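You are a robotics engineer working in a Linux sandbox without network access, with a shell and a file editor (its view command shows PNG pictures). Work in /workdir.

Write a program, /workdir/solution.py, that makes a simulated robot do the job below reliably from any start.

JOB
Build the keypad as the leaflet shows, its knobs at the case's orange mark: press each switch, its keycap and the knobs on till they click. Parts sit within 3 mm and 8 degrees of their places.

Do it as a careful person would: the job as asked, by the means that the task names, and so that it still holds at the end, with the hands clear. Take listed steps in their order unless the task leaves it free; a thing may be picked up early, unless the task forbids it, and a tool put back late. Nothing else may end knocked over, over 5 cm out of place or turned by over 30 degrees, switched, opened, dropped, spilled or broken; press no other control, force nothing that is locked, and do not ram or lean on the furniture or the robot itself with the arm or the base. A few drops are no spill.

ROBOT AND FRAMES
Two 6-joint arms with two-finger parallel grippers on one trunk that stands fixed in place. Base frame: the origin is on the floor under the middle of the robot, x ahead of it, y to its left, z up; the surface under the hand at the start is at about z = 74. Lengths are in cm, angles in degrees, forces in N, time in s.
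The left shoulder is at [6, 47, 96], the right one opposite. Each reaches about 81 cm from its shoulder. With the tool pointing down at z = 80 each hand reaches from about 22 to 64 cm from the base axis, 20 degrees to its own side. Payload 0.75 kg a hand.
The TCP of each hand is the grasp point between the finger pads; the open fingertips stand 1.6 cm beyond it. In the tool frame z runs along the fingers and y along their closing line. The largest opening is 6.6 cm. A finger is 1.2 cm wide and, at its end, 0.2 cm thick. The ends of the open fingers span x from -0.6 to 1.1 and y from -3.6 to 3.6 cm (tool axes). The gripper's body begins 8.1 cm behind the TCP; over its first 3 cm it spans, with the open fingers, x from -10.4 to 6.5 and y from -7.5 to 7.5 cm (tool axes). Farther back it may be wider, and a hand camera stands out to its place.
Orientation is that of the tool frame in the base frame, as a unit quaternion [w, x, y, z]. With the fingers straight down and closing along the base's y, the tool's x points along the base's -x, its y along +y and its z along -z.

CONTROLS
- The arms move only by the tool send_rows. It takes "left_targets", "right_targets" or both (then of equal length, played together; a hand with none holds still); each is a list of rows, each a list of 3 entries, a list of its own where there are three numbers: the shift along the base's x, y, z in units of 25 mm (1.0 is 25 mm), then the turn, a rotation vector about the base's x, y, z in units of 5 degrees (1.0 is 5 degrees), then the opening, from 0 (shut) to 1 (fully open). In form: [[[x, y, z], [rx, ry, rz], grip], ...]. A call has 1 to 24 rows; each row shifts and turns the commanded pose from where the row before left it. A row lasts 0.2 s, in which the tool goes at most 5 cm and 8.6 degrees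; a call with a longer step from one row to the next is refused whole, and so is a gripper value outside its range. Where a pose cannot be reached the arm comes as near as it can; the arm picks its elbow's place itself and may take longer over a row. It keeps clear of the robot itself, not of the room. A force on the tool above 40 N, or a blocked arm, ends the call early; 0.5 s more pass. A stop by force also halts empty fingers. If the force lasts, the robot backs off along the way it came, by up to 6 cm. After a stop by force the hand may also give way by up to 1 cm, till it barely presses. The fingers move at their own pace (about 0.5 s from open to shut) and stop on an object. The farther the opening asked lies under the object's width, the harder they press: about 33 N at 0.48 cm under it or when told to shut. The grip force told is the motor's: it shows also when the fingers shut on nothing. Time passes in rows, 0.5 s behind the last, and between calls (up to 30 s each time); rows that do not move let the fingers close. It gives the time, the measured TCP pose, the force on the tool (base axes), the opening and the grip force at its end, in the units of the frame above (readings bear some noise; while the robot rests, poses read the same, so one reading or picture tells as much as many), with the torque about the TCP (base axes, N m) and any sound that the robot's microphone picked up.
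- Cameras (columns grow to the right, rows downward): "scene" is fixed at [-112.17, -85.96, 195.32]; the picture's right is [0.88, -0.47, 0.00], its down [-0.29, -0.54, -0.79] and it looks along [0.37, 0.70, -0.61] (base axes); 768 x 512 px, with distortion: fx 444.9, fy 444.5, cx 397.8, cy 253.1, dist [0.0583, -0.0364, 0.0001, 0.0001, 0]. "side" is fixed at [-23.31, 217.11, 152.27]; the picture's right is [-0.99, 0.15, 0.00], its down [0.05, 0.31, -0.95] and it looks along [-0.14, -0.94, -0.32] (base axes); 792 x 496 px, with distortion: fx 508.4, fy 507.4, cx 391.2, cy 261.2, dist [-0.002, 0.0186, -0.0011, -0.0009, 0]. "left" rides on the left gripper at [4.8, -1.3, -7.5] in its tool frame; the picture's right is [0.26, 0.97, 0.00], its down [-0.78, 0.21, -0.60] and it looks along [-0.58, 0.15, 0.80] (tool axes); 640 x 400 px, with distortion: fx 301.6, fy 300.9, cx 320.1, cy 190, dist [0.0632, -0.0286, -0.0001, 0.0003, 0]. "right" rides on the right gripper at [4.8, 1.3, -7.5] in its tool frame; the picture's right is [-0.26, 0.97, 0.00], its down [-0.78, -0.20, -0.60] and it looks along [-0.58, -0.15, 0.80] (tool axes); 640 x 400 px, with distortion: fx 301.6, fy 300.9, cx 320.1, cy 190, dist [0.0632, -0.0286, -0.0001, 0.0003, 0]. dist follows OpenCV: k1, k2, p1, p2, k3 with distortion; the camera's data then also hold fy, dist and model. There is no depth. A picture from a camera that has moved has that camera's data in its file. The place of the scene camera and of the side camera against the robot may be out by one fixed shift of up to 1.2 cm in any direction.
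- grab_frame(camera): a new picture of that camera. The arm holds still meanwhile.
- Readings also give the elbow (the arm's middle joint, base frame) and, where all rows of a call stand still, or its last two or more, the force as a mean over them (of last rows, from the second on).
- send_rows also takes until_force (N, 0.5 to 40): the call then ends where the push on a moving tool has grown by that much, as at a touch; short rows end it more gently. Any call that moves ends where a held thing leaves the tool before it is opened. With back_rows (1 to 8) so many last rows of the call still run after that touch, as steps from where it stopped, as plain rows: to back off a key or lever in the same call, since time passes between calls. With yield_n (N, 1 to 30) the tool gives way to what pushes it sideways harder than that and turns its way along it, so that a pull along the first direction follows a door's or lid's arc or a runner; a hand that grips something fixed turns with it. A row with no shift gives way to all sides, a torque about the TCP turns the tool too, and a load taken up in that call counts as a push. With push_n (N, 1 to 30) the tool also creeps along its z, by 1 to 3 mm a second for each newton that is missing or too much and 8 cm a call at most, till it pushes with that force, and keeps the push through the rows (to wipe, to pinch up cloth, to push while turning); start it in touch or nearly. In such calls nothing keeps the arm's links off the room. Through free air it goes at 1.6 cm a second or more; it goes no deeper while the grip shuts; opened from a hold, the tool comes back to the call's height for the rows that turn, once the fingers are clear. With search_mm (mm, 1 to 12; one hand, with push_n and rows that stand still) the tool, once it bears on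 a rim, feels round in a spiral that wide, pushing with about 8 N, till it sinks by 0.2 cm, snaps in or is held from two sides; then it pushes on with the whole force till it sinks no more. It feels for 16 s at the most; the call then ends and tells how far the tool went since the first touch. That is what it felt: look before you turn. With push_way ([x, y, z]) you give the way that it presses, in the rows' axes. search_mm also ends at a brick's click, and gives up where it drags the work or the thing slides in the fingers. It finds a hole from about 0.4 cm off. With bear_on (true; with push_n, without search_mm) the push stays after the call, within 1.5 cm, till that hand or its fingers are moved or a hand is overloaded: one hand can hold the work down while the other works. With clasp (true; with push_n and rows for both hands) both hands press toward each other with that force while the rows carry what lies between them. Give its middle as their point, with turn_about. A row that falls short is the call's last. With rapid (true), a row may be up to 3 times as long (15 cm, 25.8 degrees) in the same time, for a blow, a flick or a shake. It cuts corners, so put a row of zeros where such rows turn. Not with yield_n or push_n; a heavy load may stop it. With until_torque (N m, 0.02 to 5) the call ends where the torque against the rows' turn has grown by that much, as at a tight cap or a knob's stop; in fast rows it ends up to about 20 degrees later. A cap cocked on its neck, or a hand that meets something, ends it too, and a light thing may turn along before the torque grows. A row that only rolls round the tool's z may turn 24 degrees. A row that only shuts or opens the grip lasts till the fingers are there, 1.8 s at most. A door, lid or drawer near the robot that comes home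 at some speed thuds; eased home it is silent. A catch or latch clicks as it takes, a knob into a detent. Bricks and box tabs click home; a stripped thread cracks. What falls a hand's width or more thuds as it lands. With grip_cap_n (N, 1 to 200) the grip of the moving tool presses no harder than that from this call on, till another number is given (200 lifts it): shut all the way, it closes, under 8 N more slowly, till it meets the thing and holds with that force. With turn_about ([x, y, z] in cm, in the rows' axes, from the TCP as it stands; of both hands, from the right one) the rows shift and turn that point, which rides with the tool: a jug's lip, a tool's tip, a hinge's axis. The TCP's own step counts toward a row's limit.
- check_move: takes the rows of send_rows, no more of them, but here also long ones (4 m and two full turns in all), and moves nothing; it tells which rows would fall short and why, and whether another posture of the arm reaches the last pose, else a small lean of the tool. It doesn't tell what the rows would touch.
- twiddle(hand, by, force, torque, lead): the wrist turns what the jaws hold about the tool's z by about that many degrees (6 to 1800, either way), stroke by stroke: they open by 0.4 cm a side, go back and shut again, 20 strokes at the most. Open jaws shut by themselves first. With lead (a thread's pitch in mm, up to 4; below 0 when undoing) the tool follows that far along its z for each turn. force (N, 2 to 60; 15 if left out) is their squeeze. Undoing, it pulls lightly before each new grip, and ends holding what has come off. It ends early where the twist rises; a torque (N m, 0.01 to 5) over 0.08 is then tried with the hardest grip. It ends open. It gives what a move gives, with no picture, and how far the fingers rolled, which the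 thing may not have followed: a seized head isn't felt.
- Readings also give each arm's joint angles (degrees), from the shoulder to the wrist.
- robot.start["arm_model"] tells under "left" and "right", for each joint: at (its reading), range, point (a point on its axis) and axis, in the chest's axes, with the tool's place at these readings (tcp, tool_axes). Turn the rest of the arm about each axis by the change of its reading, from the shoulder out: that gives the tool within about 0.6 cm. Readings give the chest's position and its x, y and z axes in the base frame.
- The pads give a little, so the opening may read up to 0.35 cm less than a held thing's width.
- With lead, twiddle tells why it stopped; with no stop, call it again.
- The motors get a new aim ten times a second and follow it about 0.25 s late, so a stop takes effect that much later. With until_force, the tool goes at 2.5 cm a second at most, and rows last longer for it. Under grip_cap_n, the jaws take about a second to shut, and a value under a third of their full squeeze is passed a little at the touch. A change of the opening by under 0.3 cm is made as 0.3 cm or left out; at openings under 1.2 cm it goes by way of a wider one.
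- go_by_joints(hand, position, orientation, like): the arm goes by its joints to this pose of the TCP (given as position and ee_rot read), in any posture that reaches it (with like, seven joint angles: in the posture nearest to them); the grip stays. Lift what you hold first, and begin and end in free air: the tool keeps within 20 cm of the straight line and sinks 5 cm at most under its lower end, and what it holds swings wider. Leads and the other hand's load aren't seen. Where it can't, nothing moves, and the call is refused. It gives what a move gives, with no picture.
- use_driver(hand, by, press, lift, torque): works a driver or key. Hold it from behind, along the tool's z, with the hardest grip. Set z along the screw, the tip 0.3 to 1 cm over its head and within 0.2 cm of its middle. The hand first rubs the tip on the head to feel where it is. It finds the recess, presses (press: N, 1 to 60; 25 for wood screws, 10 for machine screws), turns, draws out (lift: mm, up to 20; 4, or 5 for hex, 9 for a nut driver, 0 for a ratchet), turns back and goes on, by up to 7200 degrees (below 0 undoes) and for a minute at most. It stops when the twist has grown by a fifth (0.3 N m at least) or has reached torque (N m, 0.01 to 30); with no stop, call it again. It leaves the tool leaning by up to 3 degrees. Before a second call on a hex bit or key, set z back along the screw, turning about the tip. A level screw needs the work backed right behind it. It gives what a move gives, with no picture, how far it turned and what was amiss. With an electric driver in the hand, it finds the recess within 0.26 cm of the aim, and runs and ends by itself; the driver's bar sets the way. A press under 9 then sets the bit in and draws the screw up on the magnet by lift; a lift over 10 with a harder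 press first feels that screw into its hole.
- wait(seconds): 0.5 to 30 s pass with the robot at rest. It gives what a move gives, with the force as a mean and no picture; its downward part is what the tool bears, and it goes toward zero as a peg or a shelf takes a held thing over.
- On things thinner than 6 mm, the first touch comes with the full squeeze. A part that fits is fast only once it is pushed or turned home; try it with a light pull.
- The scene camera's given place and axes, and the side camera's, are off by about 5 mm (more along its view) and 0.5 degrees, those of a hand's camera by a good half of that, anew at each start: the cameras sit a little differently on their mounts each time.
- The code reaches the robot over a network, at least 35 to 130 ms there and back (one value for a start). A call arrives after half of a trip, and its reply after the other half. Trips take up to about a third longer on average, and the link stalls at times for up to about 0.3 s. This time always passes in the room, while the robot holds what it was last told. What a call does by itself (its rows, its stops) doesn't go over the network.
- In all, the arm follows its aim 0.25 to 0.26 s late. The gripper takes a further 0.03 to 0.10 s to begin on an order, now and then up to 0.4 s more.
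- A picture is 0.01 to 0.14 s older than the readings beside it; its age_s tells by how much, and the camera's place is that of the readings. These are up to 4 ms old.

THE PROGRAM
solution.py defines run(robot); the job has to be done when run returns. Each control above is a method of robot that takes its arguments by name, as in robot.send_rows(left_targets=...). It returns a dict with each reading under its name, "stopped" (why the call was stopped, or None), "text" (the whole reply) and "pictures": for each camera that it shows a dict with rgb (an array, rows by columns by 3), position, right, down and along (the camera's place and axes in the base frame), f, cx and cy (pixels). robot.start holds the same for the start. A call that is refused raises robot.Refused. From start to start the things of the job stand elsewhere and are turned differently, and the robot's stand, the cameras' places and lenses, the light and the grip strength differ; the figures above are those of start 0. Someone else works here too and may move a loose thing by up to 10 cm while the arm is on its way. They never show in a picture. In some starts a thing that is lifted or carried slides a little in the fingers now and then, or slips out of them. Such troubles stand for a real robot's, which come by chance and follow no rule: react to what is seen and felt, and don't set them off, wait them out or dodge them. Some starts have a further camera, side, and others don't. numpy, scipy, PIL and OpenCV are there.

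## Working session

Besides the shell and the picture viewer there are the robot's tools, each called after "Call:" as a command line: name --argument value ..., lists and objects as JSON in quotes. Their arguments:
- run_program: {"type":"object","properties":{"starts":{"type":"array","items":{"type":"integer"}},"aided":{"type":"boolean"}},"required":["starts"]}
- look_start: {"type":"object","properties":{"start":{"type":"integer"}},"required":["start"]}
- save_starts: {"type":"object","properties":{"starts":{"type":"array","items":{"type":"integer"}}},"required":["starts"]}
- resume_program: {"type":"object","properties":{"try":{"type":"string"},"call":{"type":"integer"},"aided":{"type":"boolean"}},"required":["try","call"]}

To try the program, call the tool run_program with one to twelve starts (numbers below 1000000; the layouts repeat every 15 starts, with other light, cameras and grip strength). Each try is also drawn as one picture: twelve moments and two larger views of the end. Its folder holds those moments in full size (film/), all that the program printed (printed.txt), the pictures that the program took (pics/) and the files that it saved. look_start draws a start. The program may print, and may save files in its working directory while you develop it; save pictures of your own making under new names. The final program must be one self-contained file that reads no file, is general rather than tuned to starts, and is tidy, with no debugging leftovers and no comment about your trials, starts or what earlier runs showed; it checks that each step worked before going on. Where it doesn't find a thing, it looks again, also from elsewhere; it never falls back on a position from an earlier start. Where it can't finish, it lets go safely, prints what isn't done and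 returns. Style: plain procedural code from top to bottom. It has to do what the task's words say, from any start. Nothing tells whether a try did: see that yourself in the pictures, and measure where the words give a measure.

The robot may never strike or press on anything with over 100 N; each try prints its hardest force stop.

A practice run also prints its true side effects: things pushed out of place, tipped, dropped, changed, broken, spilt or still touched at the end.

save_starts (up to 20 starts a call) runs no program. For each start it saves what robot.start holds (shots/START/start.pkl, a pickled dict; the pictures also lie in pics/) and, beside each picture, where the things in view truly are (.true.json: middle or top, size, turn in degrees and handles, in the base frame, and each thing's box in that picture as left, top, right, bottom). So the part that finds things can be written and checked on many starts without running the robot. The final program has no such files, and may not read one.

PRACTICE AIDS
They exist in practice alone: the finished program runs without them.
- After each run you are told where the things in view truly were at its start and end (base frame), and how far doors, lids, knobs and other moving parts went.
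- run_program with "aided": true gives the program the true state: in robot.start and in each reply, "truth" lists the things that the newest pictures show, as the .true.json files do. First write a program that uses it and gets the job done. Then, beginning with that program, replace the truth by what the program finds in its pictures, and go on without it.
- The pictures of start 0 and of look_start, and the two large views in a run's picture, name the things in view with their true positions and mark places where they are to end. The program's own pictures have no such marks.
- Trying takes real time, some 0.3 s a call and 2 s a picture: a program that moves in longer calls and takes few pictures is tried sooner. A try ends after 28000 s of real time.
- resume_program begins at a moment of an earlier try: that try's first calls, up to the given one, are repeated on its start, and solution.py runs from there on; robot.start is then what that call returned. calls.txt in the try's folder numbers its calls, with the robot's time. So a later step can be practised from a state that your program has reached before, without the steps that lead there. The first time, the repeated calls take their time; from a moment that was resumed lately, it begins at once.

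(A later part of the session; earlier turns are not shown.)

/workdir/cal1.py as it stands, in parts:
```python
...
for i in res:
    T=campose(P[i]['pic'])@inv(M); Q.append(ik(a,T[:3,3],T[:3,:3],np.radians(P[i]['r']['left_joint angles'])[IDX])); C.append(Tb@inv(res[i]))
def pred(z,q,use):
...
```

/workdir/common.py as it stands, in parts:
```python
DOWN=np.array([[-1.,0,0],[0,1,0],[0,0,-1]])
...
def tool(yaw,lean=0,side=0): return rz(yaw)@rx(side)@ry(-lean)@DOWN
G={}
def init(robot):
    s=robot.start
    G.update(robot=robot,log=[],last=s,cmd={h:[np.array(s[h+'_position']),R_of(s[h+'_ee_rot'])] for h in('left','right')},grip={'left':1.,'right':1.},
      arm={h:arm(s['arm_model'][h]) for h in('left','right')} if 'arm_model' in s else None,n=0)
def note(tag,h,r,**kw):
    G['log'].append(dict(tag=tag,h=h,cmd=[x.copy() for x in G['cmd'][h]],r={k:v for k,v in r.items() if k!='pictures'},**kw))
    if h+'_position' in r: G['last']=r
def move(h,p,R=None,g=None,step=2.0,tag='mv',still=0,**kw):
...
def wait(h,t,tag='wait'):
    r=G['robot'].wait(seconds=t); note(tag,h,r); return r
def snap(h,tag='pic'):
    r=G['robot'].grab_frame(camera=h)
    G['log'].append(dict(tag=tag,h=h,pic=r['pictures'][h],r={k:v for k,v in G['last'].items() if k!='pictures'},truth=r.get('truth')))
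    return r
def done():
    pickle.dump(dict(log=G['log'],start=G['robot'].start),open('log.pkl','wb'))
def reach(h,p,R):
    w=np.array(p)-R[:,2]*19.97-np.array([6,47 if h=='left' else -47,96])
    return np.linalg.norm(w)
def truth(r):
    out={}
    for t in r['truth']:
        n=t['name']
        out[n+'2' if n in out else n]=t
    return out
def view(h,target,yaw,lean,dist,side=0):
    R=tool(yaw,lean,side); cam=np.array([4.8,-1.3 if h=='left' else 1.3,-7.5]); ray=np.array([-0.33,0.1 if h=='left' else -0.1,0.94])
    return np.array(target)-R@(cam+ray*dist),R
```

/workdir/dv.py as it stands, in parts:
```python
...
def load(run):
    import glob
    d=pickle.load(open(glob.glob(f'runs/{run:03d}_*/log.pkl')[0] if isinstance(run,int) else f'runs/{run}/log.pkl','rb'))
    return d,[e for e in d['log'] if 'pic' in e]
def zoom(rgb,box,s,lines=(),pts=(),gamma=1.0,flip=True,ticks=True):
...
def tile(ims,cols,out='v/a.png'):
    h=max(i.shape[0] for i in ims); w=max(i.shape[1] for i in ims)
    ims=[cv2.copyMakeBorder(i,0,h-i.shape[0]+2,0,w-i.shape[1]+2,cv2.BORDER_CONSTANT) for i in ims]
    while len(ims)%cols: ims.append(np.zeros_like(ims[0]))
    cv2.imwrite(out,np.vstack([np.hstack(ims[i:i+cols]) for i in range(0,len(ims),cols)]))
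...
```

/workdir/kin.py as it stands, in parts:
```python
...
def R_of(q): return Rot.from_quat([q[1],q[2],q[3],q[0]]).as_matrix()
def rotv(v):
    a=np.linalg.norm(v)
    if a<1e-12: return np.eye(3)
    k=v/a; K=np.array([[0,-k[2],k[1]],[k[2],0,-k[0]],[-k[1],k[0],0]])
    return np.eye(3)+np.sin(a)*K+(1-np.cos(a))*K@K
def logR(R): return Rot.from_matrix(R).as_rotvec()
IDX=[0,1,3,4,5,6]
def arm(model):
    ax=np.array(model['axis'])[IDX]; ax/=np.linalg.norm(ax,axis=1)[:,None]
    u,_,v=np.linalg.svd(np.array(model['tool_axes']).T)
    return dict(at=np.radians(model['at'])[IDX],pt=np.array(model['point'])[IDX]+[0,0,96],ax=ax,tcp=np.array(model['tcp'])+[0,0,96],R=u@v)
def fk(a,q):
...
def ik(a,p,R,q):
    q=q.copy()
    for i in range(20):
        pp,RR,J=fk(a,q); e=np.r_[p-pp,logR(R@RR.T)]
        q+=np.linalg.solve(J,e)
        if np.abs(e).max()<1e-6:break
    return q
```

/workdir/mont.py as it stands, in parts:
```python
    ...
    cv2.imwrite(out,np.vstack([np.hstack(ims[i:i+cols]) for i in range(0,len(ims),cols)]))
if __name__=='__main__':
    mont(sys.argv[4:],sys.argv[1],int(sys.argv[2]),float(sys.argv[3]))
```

View /workdir/v/a.png

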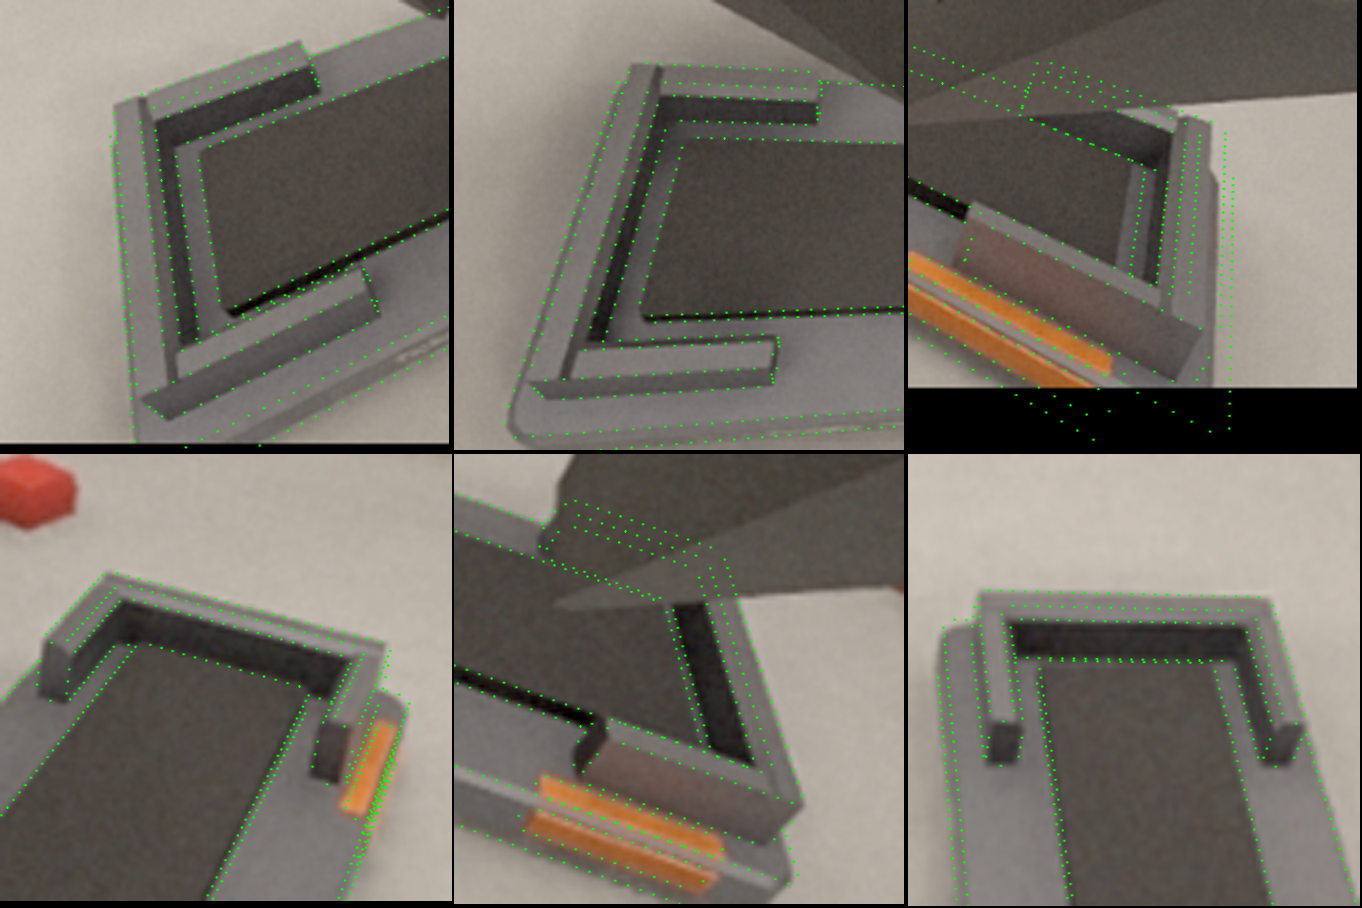

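```bash
cd /workdir; cat > exp.py <<'EOF'
def run(robot):
    init(robot); rng=np.random.default_rng(1); h='right'; a=G['arm'][h]
    move('left',[30,35,100],DOWN)
    r=move(h,[38,-15,88],tool(60,15),step=1,still=3)
    q0=ik(a,*G['cmd'][h],np.radians(r[h+'_joint angles'])[IDX])
    def goq(q,tag,still=0):
        p,R,J=fk(a,q); return move(h,p,R,tag=tag,still=still,step=5)
    st=np.radians([0.08,0.2,0.15,0.2,0.15,0.25])
    for js in([0,2,5],[1,3],[4]):
        q=q0.copy()
        for s in [1]*10+[-1]*20+[1]*20+[-1]*10:
            q[js]+=s*st[js]; goq(q,'stair',3)
    for k in range(6):
        q=q0+np.radians([1,2,2,2,2,2])*(-1)**k*(1+k//2); goq(q,'jump') if k<2 else move(h,*fk(a,q)[:2],step=0.5 if k<4 else 2,tag='ramp')
        for t in (0.5,0.5,1,3): wait(h,t)
    done()
EOF
cat kin.py common.py exp.py > solution.py
cat > an1.py <<'EOF'
from kin import *
from dv import *
import sys
def joints(run,h='right'):
    d,P=load(run); a=arm(d['start']['arm_model'][h]); T=[];Q=[];QC=[];tags=[];QR=[]
    for e in d['log']:
        if e['h']!=h or 'cmd' not in e: continue
        r=e['r']; q=np.radians(r[h+'_joint angles'])[IDX]
        p,R,J=fk(a,q); W=np.r_[[1/.012]*3,[1/.001]*3]
        qm=q+np.linalg.lstsq(np.vstack([J*W[:,None],np.eye(6)/np.radians(.035)]),np.r_[W*np.r_[r[h+'_position']-p,logR(R_of(r[h+'_ee_rot'])@R.T)],np.zeros(6)],rcond=None)[0]
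        J=J.copy(); J[:3]/=100
        T.append(-J.T@np.r_[r[h+'_ft_force'],r[h+'_torque']]); Q.append(np.degrees(qm)); QC.append(np.degrees(ik(a,*e['cmd'],q))); tags.append(e['tag']);QR.append(np.degrees(q))
    return np.array(Q),np.array(QC),np.array(T),tags
def plot(series,w=380,h=240,title=''):
    im=np.full((h,w,3),255,np.uint8); X=np.concatenate([s[0] for s in series]); Y=np.concatenate([s[1] for s in series])
    for (x,y),c in zip(series,[(0,0,255),(255,0,0),(0,150,0),(0,0,0),(200,0,200),(0,160,200)]):
        p=np.c_[(np.array(x)-X.min())/(np.ptp(X)+1e-9)*(w-10)+5,h-5-(np.array(y)-Y.min())/(np.ptp(Y)+1e-9)*(h-25)].astype(np.int32); cv2.polylines(im,[p],False,c,1,cv2.LINE_AA)
        for v in p: cv2.circle(im,tuple(map(int,v)),1,c,-1)
    cv2.putText(im,'%s x %.2f..%.2f y %.2f..%.2f'%(title,X.min(),X.max(),Y.min(),Y.max()),(2,12),0,0.42,(0,0,0)); return im
if __name__=='__main__':
    Q,QC,T,tags=joints(sys.argv[1]); ims=[]; i2=[]
    for j in range(6):
        k={0:0,2:0,5:0,1:1,3:1,4:2}[j]; s=slice(1+60*k,61+60*k); E=(QC-Q)[s,j]
        ims.append(plot([(QC[s,j]-QC[0,j],Q[s,j]-QC[0,j])],title='j%d'%j)); i2.append(plot([(E,T[s,j])],title='tau%d'%j))
        c=np.polyfit(E,T[s,j],1); print(j,'K',round(c[0]*57.3,1),'zero at',round(-c[1]/c[0],2),'E',np.percentile(E,[15,85]))
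    tile(ims+i2,3)
    for i in range(181,len(Q)): 
        if (i-181)%5 in(0,1,4): print(tags[i],(QC-Q)[i].round(2),T[i].round(2))
EOF
```

```text
(no output)
```

Call:
run_program --starts '[3]' --aided true

```text
start 3: the program ran to its end; ended at 334 s after 213 calls; force stops 0; side effects: none; picture: runs/006_start3/film.png
truly, at the start (base frame, cm): keypad case middle [50.0, 12.3, 75.1], turned -28.0 degrees; keypad board middle [36.4, 30.2, 76.7], turned -56.0 degrees; switch plate middle [43.0, 34.8, 76.0], turned -56.0 degrees; red key switch middle [60.2, -20.8, 75.6], turned -93.0 degrees; green key switch middle [60.0, -24.4, 75.6], turned -93.0 degrees; blue key switch middle [60.5, -13.6, 75.6], turned -93.0 degrees; purple key switch middle [60.4, -17.2, 75.6], turned -93.0 degrees; red keycap middle [47.4, -9.7, 74.5], turned 98.0 degrees; yellow keycap middle [44.8, -21.3, 74.5], turned 103.0 degrees; green keycap middle [58.2, 0.3, 74.5], turned 110.0 degrees; blue keycap middle [47.1, -16.8, 74.5], turned -82.0 degrees; purple keycap middle [39.8, -19.3, 74.5], turned -73.0 degrees; brass knob middle [47.2, -4.1, 74.8], turned -9.0 degrees; brass knob middle [38.9, -4.3, 74.8], turned -19.0 degrees; switch holder middle [60.4, -17.2, 74.4], turned -93.0 degrees; plate rest middle [39.7, 32.5, 74.9], turned -56.0 degrees
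truly, at the end (base frame, cm): keypad case middle [50.0, 12.3, 75.1], turned -28.0 degrees; keypad board middle [36.4, 30.2, 76.7], turned -56.0 degrees; switch plate middle [43.0, 34.8, 76.0], turned -56.0 degrees; yellow key switch middle [60.7, -10.0, 75.6], turned -93.0 degrees; blue key switch middle [60.5, -13.6, 75.6], turned -93.0 degrees; purple key switch middle [60.4, -17.2, 75.6], turned -93.0 degrees; yellow keycap middle [44.8, -21.3, 74.5], turned 103.0 degrees; green keycap middle [58.2, 0.3, 74.5], turned 110.0 degrees; purple keycap middle [39.8, -19.3, 74.5], turned -73.0 degrees; brass knob middle [47.2, -4.1, 74.8], turned -9.0 degrees; brass knob middle [38.9, -4.3, 74.8], turned -19.0 degrees; switch holder middle [60.4, -17.2, 74.4], turned -93.0 degrees; plate rest middle [39.7, 32.5, 74.9], turned -56.0 degrees; leaflet middle [78.0, -2.8, 87.3], turned -103.0 degrees
```

```bash
cd /workdir; python3 an1.py $(ls runs | tail -1)
```

```text
0 K 118.5 zero at 0.46 E [0.27  0.625]
1 K 71.9 zero at 0.22 E [-1.077  0.893]
2 K 465.6 zero at -0.51 E [-0.896 -0.299]
3 K 16.2 zero at -1.26 E [-1.637 -1.019]
4 K 77.9 zero at -0.67 E [-0.612 -0.014]
5 K 5.9 zero at 1.42 E [1.155 1.713]
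jump [ 0.58  1.26 -0.35 -0.85  0.11  1.22] [ 0.09  2.16  2.29 -0.13  0.93 -0.02]
wait [ 0.48  1.18 -0.52 -1.07 -0.02  1.12] [-0.23  1.78  1.41 -0.12  0.5   0.01]
wait [ 0.47  1.03 -0.61 -1.08 -0.08  1.19] [ 0.21  1.08  0.39  0.06  0.02 -0.01]
jump [ 0.37 -1.34 -1.03 -1.88 -0.51  1.62] [-0.58 -3.26 -2.31 -0.23 -0.67 -0.1 ]
wait [ 0.42 -1.24 -0.99 -1.86 -0.34  1.82] [-0.13 -3.33 -2.07 -0.06 -0.48 -0.07]
wait [ 0.49 -1.05 -0.72 -1.85 -0.31  1.83] [-0.44 -2.15 -0.35 -0.13  0.3  -0.  ]
ramp [ 0.69  1.32 -0.73 -0.98  0.09  1.5 ] [ 0.66  0.69 -0.56  0.41 -0.35  0.09]
wait [ 0.67  1.21 -0.74 -1.07 -0.01  1.52] [ 0.25  0.99 -0.5   0.27 -0.45  0.07]
wait [ 0.65  1.08 -0.72 -1.05 -0.1   1.52] [ 0.24  0.73 -0.45  0.25 -0.36  0.09]
ramp [ 0.24 -1.43 -0.62 -1.76 -0.7   1.51] [-0.2  -3.22 -2.23 -0.11 -0.66 -0.1 ]
wait [ 0.29 -1.43 -0.45 -1.77 -0.7   1.51] [-0.28 -2.86 -1.41 -0.15 -0.25 -0.08]
wait [ 0.36 -1.24 -0.27 -1.76 -0.61  1.51] [-0.35 -2.08  0.12 -0.1   0.51 -0.01]
ramp [ 0.5   1.66 -0.52 -0.55  0.13  0.81] [0.42 2.34 2.39 0.06 0.85 0.06]
wait [ 0.49  1.57 -0.53 -0.64  0.09  0.83] [0.37 1.58 1.58 0.07 0.64 0.04]
wait [ 0.44  1.47 -0.73 -0.65  0.01  0.82] [ 0.34  1.11  0.24  0.19 -0.08  0.04]
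ramp [ 0.06 -1.6  -0.32 -1.55 -1.11  1.22] [-0.   -3.69 -2.59  0.01 -0.82 -0.01]
wait [ 0.08 -1.56 -0.23 -1.48 -0.98  1.3 ] [-0.25 -3.53 -2.5  -0.1  -0.8  -0.04]
wait [ 0.13 -1.35 -0.03 -1.47 -0.89  1.29] [-0.39 -2.03 -0.42 -0.18  0.18 -0.06]
```

View /workdir/v/a.png

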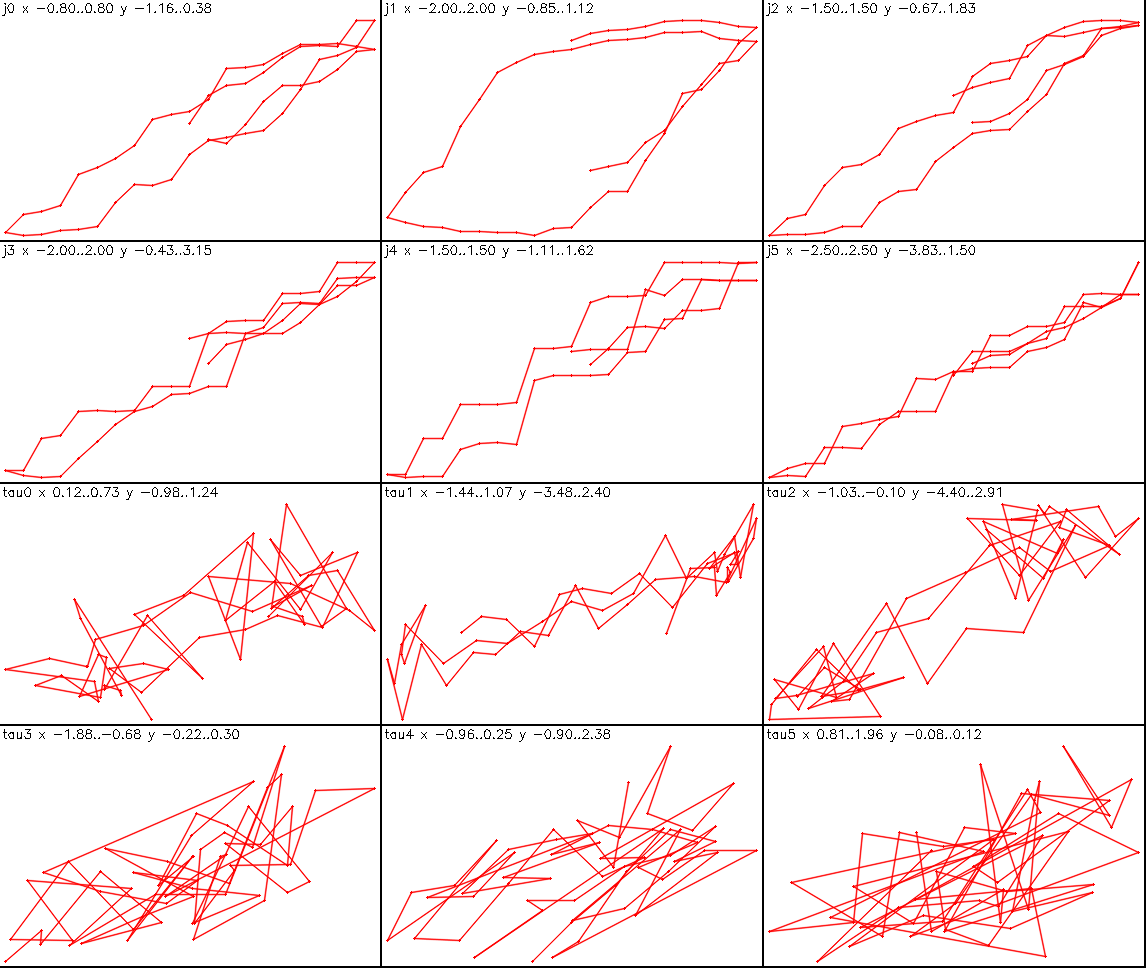

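```bash
cd /workdir; python3 - <<'EOF'
from an1 import *
np.set_printoptions(precision=2,suppress=True,linewidth=200,floatmode='fixed')
Q,QC,T,tags=joints('006_start3')
ims=[]
for j in range(6):
    x=np.arange(181); ims.append(plot([(x,Q[:181,j]-Q[:181,j].mean()),(x,QC[:181,j]-QC[:181,j].mean())],760,190,'j%d'%j)); ims.append(plot([(x,T[:181,j])],760,190,'tau%d'%j))
tile(ims,2)
d,P=load(6); print(d['log'][5]['r']['text'][-700:]); print(d['start']['right_ee_rot'],d['start']['left_ee_rot'])
EOF
```

```text
orce: [6.91, -3.82, 0.28]
left_torque: [0.13, 0.11, 0.02]
left_gripper_width: 6.6
left_gripper_force: 0.1
left_joint angles: [25.8, -15.6, 0.0, 118.0, 0.6, 78.5, 25.9]
left_elbow: [3.92, 48.01, 126.49]
right_position: [37.6, -15.21, 88.23]
right_ee_rot: [0.111, -0.493, 0.86, 0.072]
right_ft_force: [1.1, -1.4, 3.6]
right_mean force: [1.16, -0.3, 3.89]
right_torque: [0.16, -0.1, -0.05]
right_gripper_width: 6.6
right_gripper_force: 0.0
right_joint angles: [42.9, 16.5, 0.0, 104.8, 7.3, 44.7, -21.3]
right_elbow: [16.38, -37.29, 123.08]
right joints allow a turn about the tool's z of: [190.0, -150.0]
chest position: [-0.0, 0.01, 96.0]
chest axes: [[1.0, 0.0, 0.0], [0.0, 1.0, 0.0], [0.0, 0.0, 1.0]]
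[-0.004, 0.0, 1.0, -0.004] [-0.004, 0.001, 1.0, 0.005]
```

View /workdir/v/a.png

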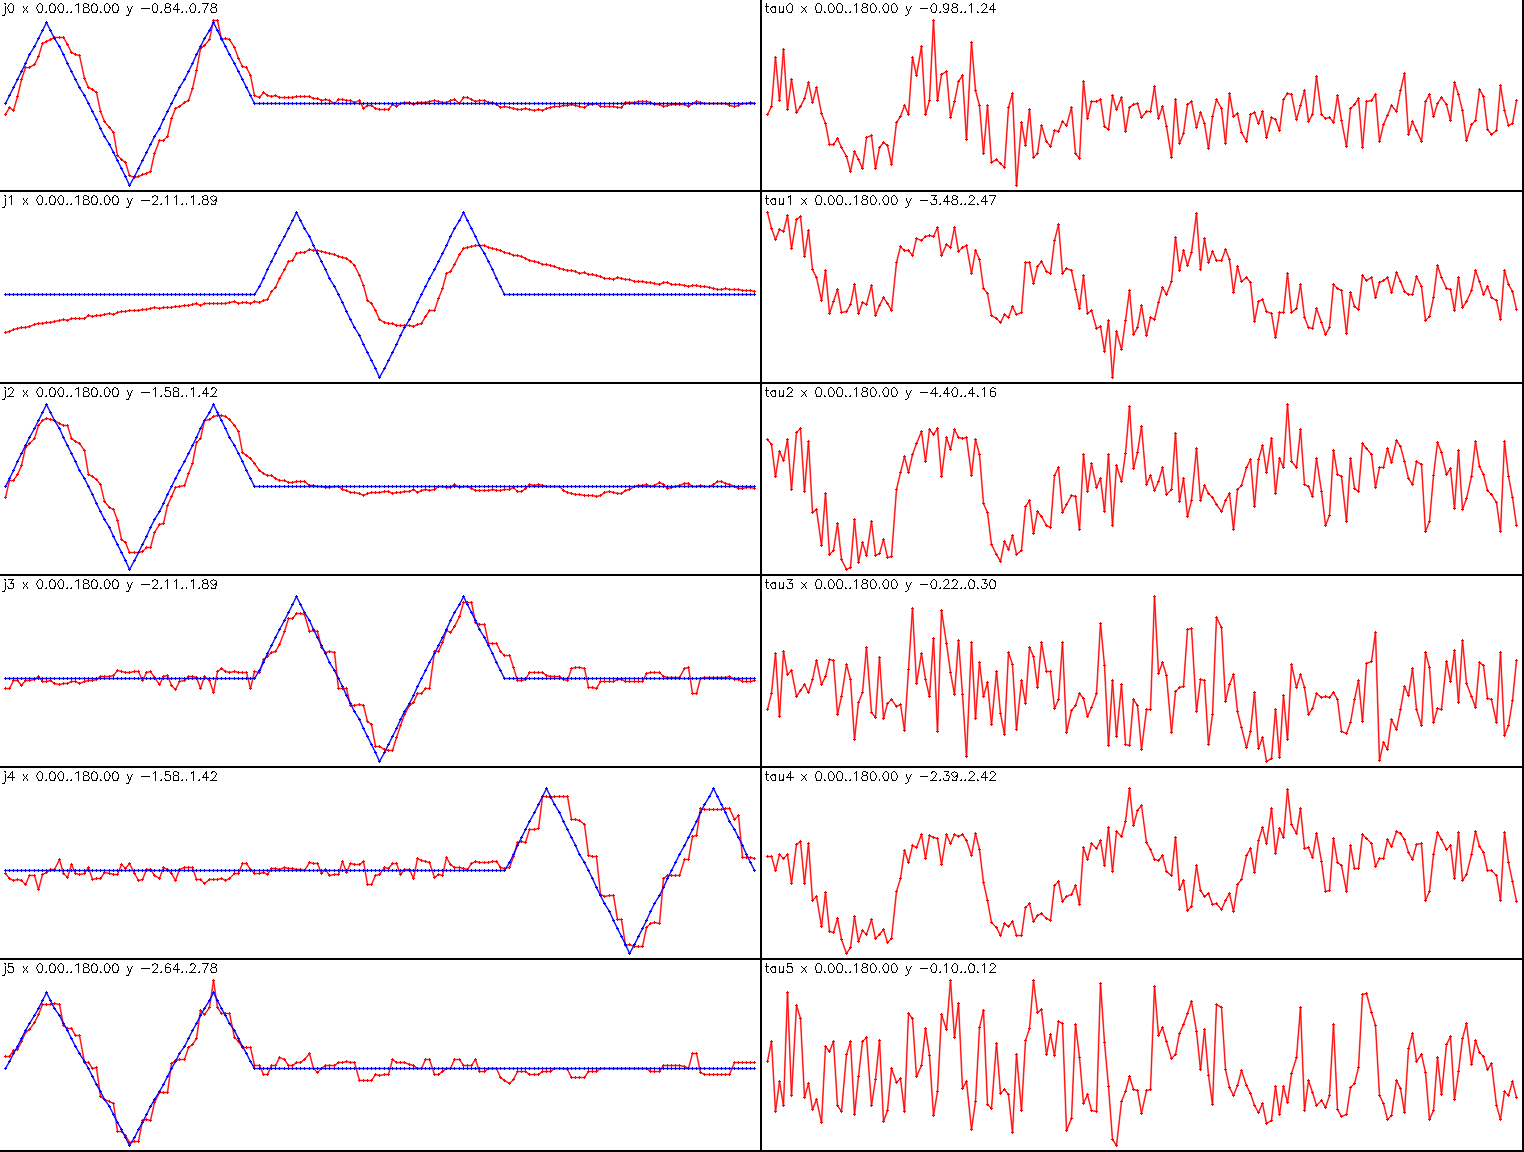

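```bash
cd /workdir; python3 - <<'EOF'
from an1 import *
np.set_printoptions(precision=2,suppress=True,linewidth=200,floatmode='fixed',sign=' ')
Q,QC,T,tags=joints('006_start3')
d,P=load(6); L=[e for e in d['log'] if e['h']=='right']
for i in range(130,162):
    e,f=L[i],L[i-1]
    print(i,Q[i]-Q[i-1],np.array(e['r']['right_position'])-f['r']['right_position'],round(e['r']['time_s']-f['r']['time_s'],1))
print(e['cmd'][0]-f['cmd'][0])
EOF
```

```text
130 [ 0.02 -0.02 -0.02 -0.07  0.01  0.02] [ 0.01  0.01  0.03] 1.4
131 [ 0.01 -0.02 -0.01 -0.02 -0.01  0.00] [ 0.00  0.01  0.02] 1.5
132 [ 0.01 -0.02 -0.00 -0.02  0.01  0.08] [ 0.00  0.00  0.02] 1.4
133 [ 0.00 -0.05  0.00  0.00 -0.00  0.00] [ 0.01  0.01  0.03] 1.6
134 [ 0.01 -0.01 -0.08 -0.07  0.01  0.02] [ 0.03  0.02  0.05] 1.5
135 [ 0.01 -0.02 -0.04 -0.02 -0.00 -0.03] [ 0.03  0.02  0.04] 1.5
136 [ 0.00 -0.01 -0.02  0.31 -0.42 -0.28] [ 0.07  0.16  0.05] 1.4
137 [-0.01 -0.03 -0.01  0.01 -0.01 -0.00] [ 0.01  0.00  0.03] 1.5
138 [-0.01 -0.04 -0.00 -0.00 -0.01 -0.00] [ 0.02  0.01  0.02] 1.4
139 [-0.02  0.02 -0.03 -0.01 -0.07 -0.00] [ 0.03  0.00  0.00] 1.4
140 [ 0.03 -0.05 -0.00 -0.47 -0.57  0.21] [ 0.21  0.05  0.08] 1.5
141 [ 0.00 -0.02  0.00 -0.00 -0.02 -0.00] [ 0.00  0.00  0.01] 1.4
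142 [ 0.01 -0.01 -0.02 -0.02 -0.00  0.00] [ 0.01  0.02  0.02] 1.4
143 [-0.03 -0.02  0.02  0.17 -0.69  0.08] [ 0.17  0.14  0.07] 1.5
144 [ 0.01 -0.05  0.07  0.00 -0.03  0.00] [-0.01  0.00  0.00] 1.4
145 [-0.00 -0.01  0.01 -0.00  0.01 -0.00] [-0.01 -0.01  0.00] 1.5
146 [ 0.00 -0.01 -0.02  0.00  0.00  0.00] [ 0.01  0.01  0.02] 1.4
147 [-0.01  0.03 -0.02  0.04 -0.44  0.01] [ 0.13  0.10  0.01] 1.5
148 [-0.00 -0.01 -0.00  0.00  0.00  0.00] [ 0.00  0.00  0.01] 1.4
149 [ 0.05 -0.02  0.06 -0.04 -0.46  0.01] [ 0.07  0.08  0.03] 1.4
150 [-0.00 -0.01  0.01 -0.00  0.01 -0.00] [-0.01 -0.01  0.00] 1.5
151 [ 0.00 -0.05  0.06  0.00 -0.03 -0.00] [ 0.00  0.00  0.00] 1.4
152 [ 0.01 -0.00  0.01  0.00  0.00  0.00] [-0.01  0.00  0.00] 1.5
153 [-0.00  0.00  0.01 -0.00  0.00 -0.00] [-0.01 -0.01 -0.01] 1.5
154 [ 0.00 -0.03  0.01  0.19  0.34 -0.02] [-0.12 -0.04  0.01] 1.4
155 [-0.01 -0.00 -0.03  0.02  0.07 -0.08] [ 0.00  0.00  0.01] 1.5
156 [-0.02 -0.01  0.01  0.01  0.01 -0.01] [-0.01 -0.01  0.00] 1.4
157 [-0.00 -0.03  0.05  0.00 -0.02 -0.00] [-0.01 -0.01  0.00] 1.4
158 [-0.02  0.04 -0.04 -0.11  0.82  0.19] [-0.18 -0.20 -0.09] 1.5
159 [ 0.02 -0.01 -0.06 -0.01  0.06  0.01] [ 0.02  0.02  0.03] 1.4
160 [ 0.01 -0.03  0.01  0.00 -0.01  0.00] [ 0.00  0.01  0.01] 1.5
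161 [-0.00 -0.01  0.01 -0.00  0.01 -0.00] [-0.01 -0.01  0.00] 1.4
[-0.04 -0.03 -0.01]
```

```bash
cd /workdir; sed -i "s/cmd={h:\[np.array(s\[h+'_position'\]),R_of(s\[h+'_ee_rot'\])\]/cmd={h:[np.array(s[h+'_position']),DOWN.copy() if s['time_s']==0 else R_of(s[h+'_ee_rot'])]/" common.py; cat > exp.py <<'EOF'
def run(robot):
    init(robot); rng=np.random.default_rng(1); h='right'; a=G['arm'][h]
    move('left',[30,35,100],DOWN)
    p0=np.array([38,-15,88.]); R0=tool(60,15)
    r=move(h,p0,R0,step=1,still=3); wait(h,30)
    def rows(rs,tag,**kw):
        r=robot.send_rows(right_targets=[[list(np.array(d,float)/2.5),list(np.array(w,float)/5),1.] for d,w in rs],**kw)
        G['cmd'][h][0]=G['cmd'][h][0]+np.sum([d for d,w in rs],0)
        for d,w in rs: G['cmd'][h][1]=rotv(np.radians(w))@G['cmd'][h][1]
        note(tag,h,r)
    Z=np.zeros(3); t=np.array([-.7,.7,0])
    for k in range(12): rows([(Z,Z)],'zero')
    for k in range(16): rows([(t*.05,Z),(-t*.05,Z)],'pm.05')
    for k in range(16): rows([(t*.3,Z),(-t*.3,Z)],'pm.3')
    for k in range(16): rows([(t*.3,Z),(-t*.3,Z)]+[(Z,Z)]*8,'pm.3still')
    for k in range(16): rows([(t*.05,Z)]*8+[(-t*.05,Z)]*8,'slow')
    for k in range(16): rows([(t*1.5,Z),(-t*1.5,Z)]+[(Z,Z)]*3,'pm1.5')
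    for k in range(16): rows([(Z,R0[:,2]*2),(Z,-R0[:,2]*2)]+[(Z,Z)]*3,'roll')
    for k in range(16): rows([(t*.3,Z),(-t*.3,Z)],'until',until_force=35)
    for k in range(30): rows([(t*.025,Z)],'tiny')
    for k in range(30): rows([(Z,R0[:,2]*.1)],'tinyroll')
    done()
EOF
cat kin.py common.py exp.py > solution.py
```

```text
(no output)
```

Call:
run_program --starts '[3]' --aided true

```text
start 3: the program ran to its end; ended at 306 s after 187 calls; force stops 0; side effects: none; picture: runs/007_start3/film.png
truly, at the start (base frame, cm): keypad case middle [50.0, 12.3, 75.1], turned -28.0 degrees; keypad board middle [36.4, 30.2, 76.7], turned -56.0 degrees; switch plate middle [43.0, 34.8, 76.0], turned -56.0 degrees; red key switch middle [60.2, -20.8, 75.6], turned -93.0 degrees; green key switch middle [60.0, -24.4, 75.6], turned -93.0 degrees; blue key switch middle [60.5, -13.6, 75.6], turned -93.0 degrees; purple key switch middle [60.4, -17.2, 75.6], turned -93.0 degrees; red keycap middle [47.4, -9.7, 74.5], turned 98.0 degrees; yellow keycap middle [44.8, -21.3, 74.5], turned 103.0 degrees; green keycap middle [58.2, 0.3, 74.5], turned 110.0 degrees; blue keycap middle [47.1, -16.8, 74.5], turned -82.0 degrees; purple keycap middle [39.8, -19.3, 74.5], turned -73.0 degrees; brass knob middle [47.2, -4.1, 74.8], turned -9.0 degrees; brass knob middle [38.9, -4.3, 74.8], turned -19.0 degrees; switch holder middle [60.4, -17.2, 74.4], turned -93.0 degrees; plate rest middle [39.7, 32.5, 74.9], turned -56.0 degrees
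truly, at the end (base frame, cm): keypad case middle [50.0, 12.3, 75.1], turned -28.0 degrees; keypad board middle [36.4, 30.2, 76.7], turned -56.0 degrees; switch plate middle [43.0, 34.8, 76.0], turned -56.0 degrees; red key switch middle [60.2, -20.8, 75.6], turned -93.0 degrees; green key switch middle [60.0, -24.4, 75.6], turned -93.0 degrees; purple key switch middle [60.4, -17.2, 75.6], turned -93.0 degrees; red keycap middle [47.4, -9.7, 74.5], turned 98.0 degrees; yellow keycap middle [44.8, -21.3, 74.5], turned 103.0 degrees; green keycap middle [58.2, 0.3, 74.5], turned 110.0 degrees; blue keycap middle [47.1, -16.8, 74.5], turned -82.0 degrees; purple keycap middle [39.8, -19.3, 74.5], turned -73.0 degrees; brass knob middle [47.2, -4.1, 74.8], turned -9.0 degrees; brass knob middle [38.9, -4.3, 74.8], turned -19.0 degrees; switch holder middle [60.4, -17.2, 74.4], turned -93.0 degrees; plate rest middle [39.7, 32.5, 74.9], turned -56.0 degrees; leaflet middle [78.0, -2.8, 87.3], turned -103.0 degrees
```

```bash
cd /workdir; python3 - <<'EOF'
from an1 import *
import os
np.set_printoptions(precision=2,suppress=True,linewidth=250,floatmode='fixed',sign=' ')
run=sorted(os.listdir('runs'))[-1]
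Q,QC,T,tags=joints(run); tags=np.array(tags)
d,P=load(run); L=[e for e in d['log'] if e['h']=='right']; X=np.array([e['r']['right_position']-e['cmd'][0] for e in L])
for t in dict.fromkeys(tags):
    s=tags==t; print('%10s'%t,(Q-QC)[s].mean(0),(Q-QC)[s].std(0),X[s].mean(0),X[s].std(0))
print(np.diff(np.array([e['r']['right_position'] for e in L if e['tag']=='tiny'])@[-.7,.7,0]))
print(np.diff(Q[tags=='tiny'],axis=0).T[[0,3,4,5]])
print(np.diff(Q[tags=='tinyroll'],axis=0).T[[3,4,5]])
EOF
```

```text
        mv [-0.45 -0.77 -0.07  0.57  1.00 -0.30] [ 0.00  0.00  0.00  0.00  0.00  0.00] [ 0.00 -0.26  0.57] [ 0.00  0.00  0.00]
      wait [-0.29 -0.38  0.18  0.57  0.84 -0.32] [ 0.00  0.00  0.00  0.00  0.00  0.00] [-0.20 -0.28  0.15] [ 0.00  0.00  0.00]
      zero [-0.30 -0.32  0.17  0.64  0.85 -0.34] [ 0.00  0.04  0.02  0.00  0.01  0.00] [-0.20 -0.27  0.11] [ 0.01  0.01  0.02]
     pm.05 [-0.27 -0.21  0.09  0.65  0.85 -0.33] [ 0.01  0.03  0.03  0.00  0.03  0.00] [-0.19 -0.21  0.06] [ 0.00  0.01  0.01]
      pm.3 [-0.15 -0.16  0.11  0.65  0.86 -0.29] [ 0.03  0.02  0.02  0.01  0.03  0.04] [-0.28 -0.18  0.01] [ 0.02  0.01  0.02]
 pm.3still [-0.13 -0.07  0.08  0.65  0.87 -0.26] [ 0.02  0.04  0.04  0.01  0.04  0.04] [-0.29 -0.16 -0.04] [ 0.01  0.01  0.02]
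      slow [-0.01 -0.02  0.28  0.56  0.50 -0.39] [ 0.05  0.01  0.05  0.01  0.05  0.06] [-0.33 -0.12 -0.16] [ 0.03  0.03  0.03]
     pm1.5 [-0.01 -0.03  0.29  0.50  0.43 -0.37] [ 0.06  0.02  0.02  0.03  0.04  0.06] [-0.31 -0.11 -0.16] [ 0.03  0.03  0.01]
      roll [-0.16 -0.04  0.29  0.65  0.66 -0.46] [ 0.07  0.01  0.03  0.11  0.11  0.15] [-0.31 -0.22 -0.17] [ 0.02  0.05  0.01]
     until [-0.14 -0.07  0.34  0.79  0.60 -0.61] [ 0.02  0.00  0.01  0.01  0.03  0.03] [-0.35 -0.19 -0.16] [ 0.01  0.01  0.00]
      tiny [-0.37 -0.03  0.31  0.91  0.57 -0.80] [ 0.06  0.02  0.03  0.05  0.02  0.07] [-0.22 -0.28 -0.17] [ 0.04  0.03  0.01]
  tinyroll [-0.17 -0.03  0.34  0.52  0.53 -0.49] [ 0.11  0.02  0.05  0.29  0.15  0.38] [-0.27 -0.25 -0.19] [ 0.05  0.04  0.01]
[-0.01 -0.01  0.01  0.00  0.00  0.00 -0.02  0.01  0.10  0.01  0.00  0.06  0.01  0.01  0.00  0.09  0.01  0.01  0.01  0.08  0.01  0.01  0.01  0.04  0.03  0.01  0.07  0.01  0.00]
[[-0.02 -0.01  0.01  0.01  0.00  0.02 -0.02  0.01  0.12  0.01  0.00  0.10  0.01  0.01 -0.00  0.12  0.03  0.01  0.01  0.13  0.01  0.01  0.01  0.07  0.04  0.01  0.11  0.03  0.00]
 [-0.00 -0.00  0.01 -0.00  0.00 -0.02 -0.00  0.00  0.00  0.00  0.00 -0.03  0.00  0.01  0.00 -0.02 -0.01  0.00  0.00 -0.09  0.00  0.00  0.00 -0.02 -0.00  0.00 -0.07 -0.01  0.00]
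 [ 0.01 -0.00  0.00 -0.00  0.00 -0.00 -0.02  0.00 -0.01 -0.00  0.00  0.00 -0.00  0.00  0.00  0.01 -0.01 -0.00  0.00 -0.01  0.00  0.00 -0.00  0.00  0.00  0.00 -0.01 -0.01  0.00]
 [ 0.03 -0.00  0.00 -0.04  0.00  0.01  0.11  0.00  0.10  0.00  0.00  0.18  0.00  0.00  0.00  0.18  0.01  0.00  0.00  0.20  0.00  0.00  0.00  0.09  0.08  0.00  0.12  0.01  0.00]]
[[ 0.01  0.00 -0.01 -0.21  0.00  0.00  0.00 -0.01  0.03  0.01 -0.00  0.00  0.00  0.00 -0.13 -0.07 -0.11 -0.00  0.00 -0.30 -0.01  0.00  0.00  0.00  0.01  0.03  0.07 -0.00 -0.02]
 [ 0.00  0.00 -0.00 -0.18 -0.00  0.00 -0.03 -0.06 -0.01  0.02  0.07  0.00  0.00  0.00 -0.09 -0.07  0.49 -0.03  0.00 -0.01 -0.00  0.00 -0.04  0.00 -0.02 -0.00 -0.00  0.07 -0.00]
 [ 0.00  0.00  0.08  0.81  0.00  0.00  0.00 -0.02  0.32  0.00 -0.00  0.00  0.00  0.00  0.70  0.11  0.31  0.08  0.00  0.70  0.08  0.00  0.00  0.00  0.01  0.24 -0.02  0.00  0.08]]
```

```bash
cd /workdir; python3 - <<'EOF'
from ef import *
ims=[]
for h,box in(('right',(195,85,450,190)),):
  for i in list(range(15))+[15,22,37]:
    s=pickle.load(open(f'shots/{i}/start.pkl','rb')); im=zoom(s['pictures'][h]['rgb'],box,1.95,ticks=False); cv2.putText(im,str(i),(230,20),0,.6,(0,255,255),2); ims.append(im)
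tile(ims,3)
EOF
```

```text
(no output)
```

View /workdir/v/a.png

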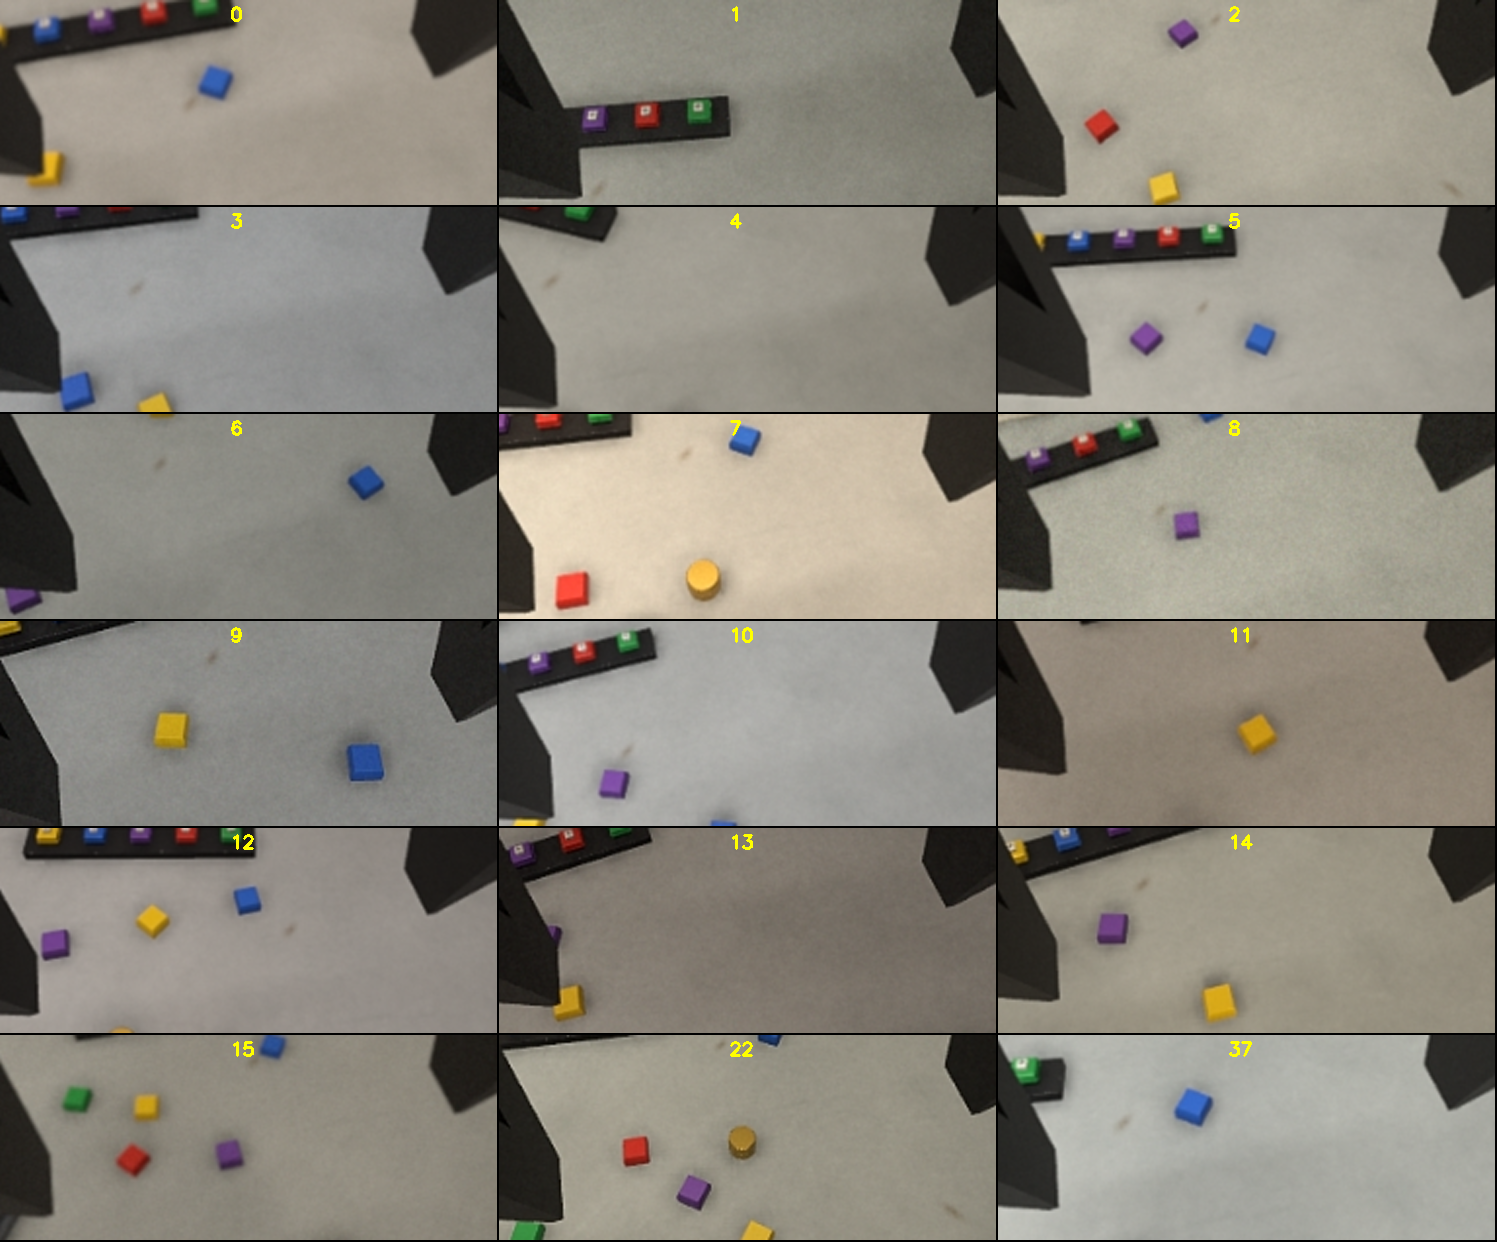

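```bash
cd /workdir; cat > exp.py <<'EOF'
def run(robot):
    init(robot); rng=np.random.default_rng(1)
    T=truth(robot.start)
    move('right',[35,-35,92],tool(0)); move('left',[35,35,92],tool(0))
    for h,p in(('left',[30,50,84]),('right',[32,-35,82])):
        move(h,p,tool(0,-20),step=1,still=4)
        for g in(1,.8,.6,.45,.3,.2):
            move(h,p,g=g,still=6); snap(h,'finger')
        move(h,[35,p[1],92],tool(0),g=1)
    def tour(h,targets,n,dr):
        sh=np.array([6,47 if h=='left' else -47])
        for t in targets:
            az=np.degrees(np.arctan2(*(t[:2]-sh)[::-1])); views=[]
            for k in range(30000):
                yaw=az+rng.uniform(-120,120); lean=rng.uniform(-10,45); side=rng.uniform(-15,15)
                p,R=view(h,t,yaw,lean,rng.uniform(*dr),side)
                if reach(h,p,R)<59 and p[2]-abs(R[2,1])*3.5>t[2]+3.8 and p[0]>27 and (p+R@[-10.4,0,-10])[0]>24: views.append((yaw,p,R))
                if len(views)==n: break
            for yaw,p,R in sorted(views,key=lambda v:v[0]):
                p0,R0=G['cmd'][h]
                if np.linalg.norm(logR(R@R0.T))>1.5:
                    pm=np.r_[sh+(t[:2]-sh)/np.linalg.norm(t[:2]-sh)*42,92]
                    move(h,pm,R0); move(h,pm,tool(az)); move(h,pm,R)
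                move(h,p,R,step=0.7,still=5); snap(h)
            p0,R0=G['cmd'][h]; pm=np.r_[sh+(t[:2]-sh)/np.linalg.norm(t[:2]-sh)*42,92]
            move(h,pm,R0); move(h,pm,tool(az))
    c=lambda n:np.array(T[n]['centre'])
    tour('right',[c('purple keycap'),c('blue keycap'),np.array([57.9,-4.,75.6]),np.array([43.6,-10.5,74.8])],8,(11.5,15))
    done()
EOF
cat kin.py common.py exp.py > solution.py
```

```text
(no output)
```

Call:
run_program --starts '[22]' --aided true

```text
start 22: the program ran to its end; ended at 186 s after 110 calls; force stops 0; side effects: none; picture: runs/008_start22/film.png
truly, at the start (base frame, cm): keypad case middle [51.0, 18.0, 75.1], turned 89.0 degrees; keypad board middle [46.5, 42.3, 76.7], turned -97.0 degrees; switch plate middle [54.4, 41.4, 76.0], turned -97.0 degrees; red key switch middle [58.1, -2.1, 75.6], turned -96.0 degrees; yellow key switch middle [59.2, 8.6, 75.6], turned -96.0 degrees; green key switch middle [57.7, -5.7, 75.6], turned -96.0 degrees; blue key switch middle [58.8, 5.0, 75.6], turned -96.0 degrees; purple key switch middle [58.5, 1.4, 75.6], turned -96.0 degrees; red keycap middle [45.1, -2.9, 74.5], turned -95.0 degrees; yellow keycap middle [36.6, -9.8, 74.5], turned -40.0 degrees; green keycap middle [40.6, 4.8, 74.5], turned 72.0 degrees; blue keycap middle [53.4, -15.4, 74.5], turned 144.0 degrees; purple keycap middle [40.9, -6.4, 74.5], turned -128.0 degrees; brass knob middle [31.3, -3.7, 74.8], turned -163.0 degrees; brass knob middle [43.6, -10.5, 74.8], turned 12.0 degrees; switch holder middle [58.5, 1.4, 74.4], turned -96.0 degrees
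truly, at the end (base frame, cm): keypad case middle [51.0, 18.0, 75.1], turned 89.0 degrees; keypad board middle [46.5, 42.3, 76.7], turned -97.0 degrees; switch plate middle [54.4, 41.4, 76.0], turned -97.0 degrees; red key switch middle [58.1, -2.1, 75.6], turned -96.0 degrees; yellow key switch middle [59.2, 8.6, 75.6], turned -96.0 degrees; green key switch middle [57.7, -5.7, 75.6], turned -96.0 degrees; blue key switch middle [58.8, 5.0, 75.6], turned -96.0 degrees; purple key switch middle [58.5, 1.4, 75.6], turned -96.0 degrees; red keycap middle [45.1, -2.9, 74.5], turned -95.0 degrees; yellow keycap middle [36.6, -9.8, 74.5], turned -40.0 degrees; green keycap middle [40.6, 4.8, 74.5], turned 72.0 degrees; blue keycap middle [53.4, -15.4, 74.5], turned 144.0 degrees; purple keycap middle [40.9, -6.4, 74.5], turned -128.0 degrees; brass knob middle [31.3, -3.7, 74.8], turned -163.0 degrees; brass knob middle [43.6, -10.5, 74.8], turned 12.0 degrees; plate rest middle [50.4, 41.9, 74.9], turned -97.0 degrees
```

```bash
cd /workdir; python3 - <<'EOF'
from ef import *
d,P=load(8)
ims=[]
for i,e in enumerate(P):
    im=cv2.resize(np.ascontiguousarray(e['pic']['rgb'][::-1,::-1,::-1]),None,fx=.35,fy=.35,interpolation=cv2.INTER_AREA); cv2.putText(im,str(i),(5,20),0,.6,(0,255,255),2); ims.append(im)
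tile(ims,7)
tile([zoom(P[i]['pic']['rgb'],(120,70,520,300),1.95,gamma=.5) for i in (6,8,9,10)],2,'v/b.png'); print([P[i]['r'][P[i]['h']+'_gripper_width'] for i in range(12)])
EOF
```

```text
[6.59, 5.3, 4.0, 3.01, 2.0, 1.3, 6.59, 5.3, 4.0, 3.01, 2.0, 1.3]
```

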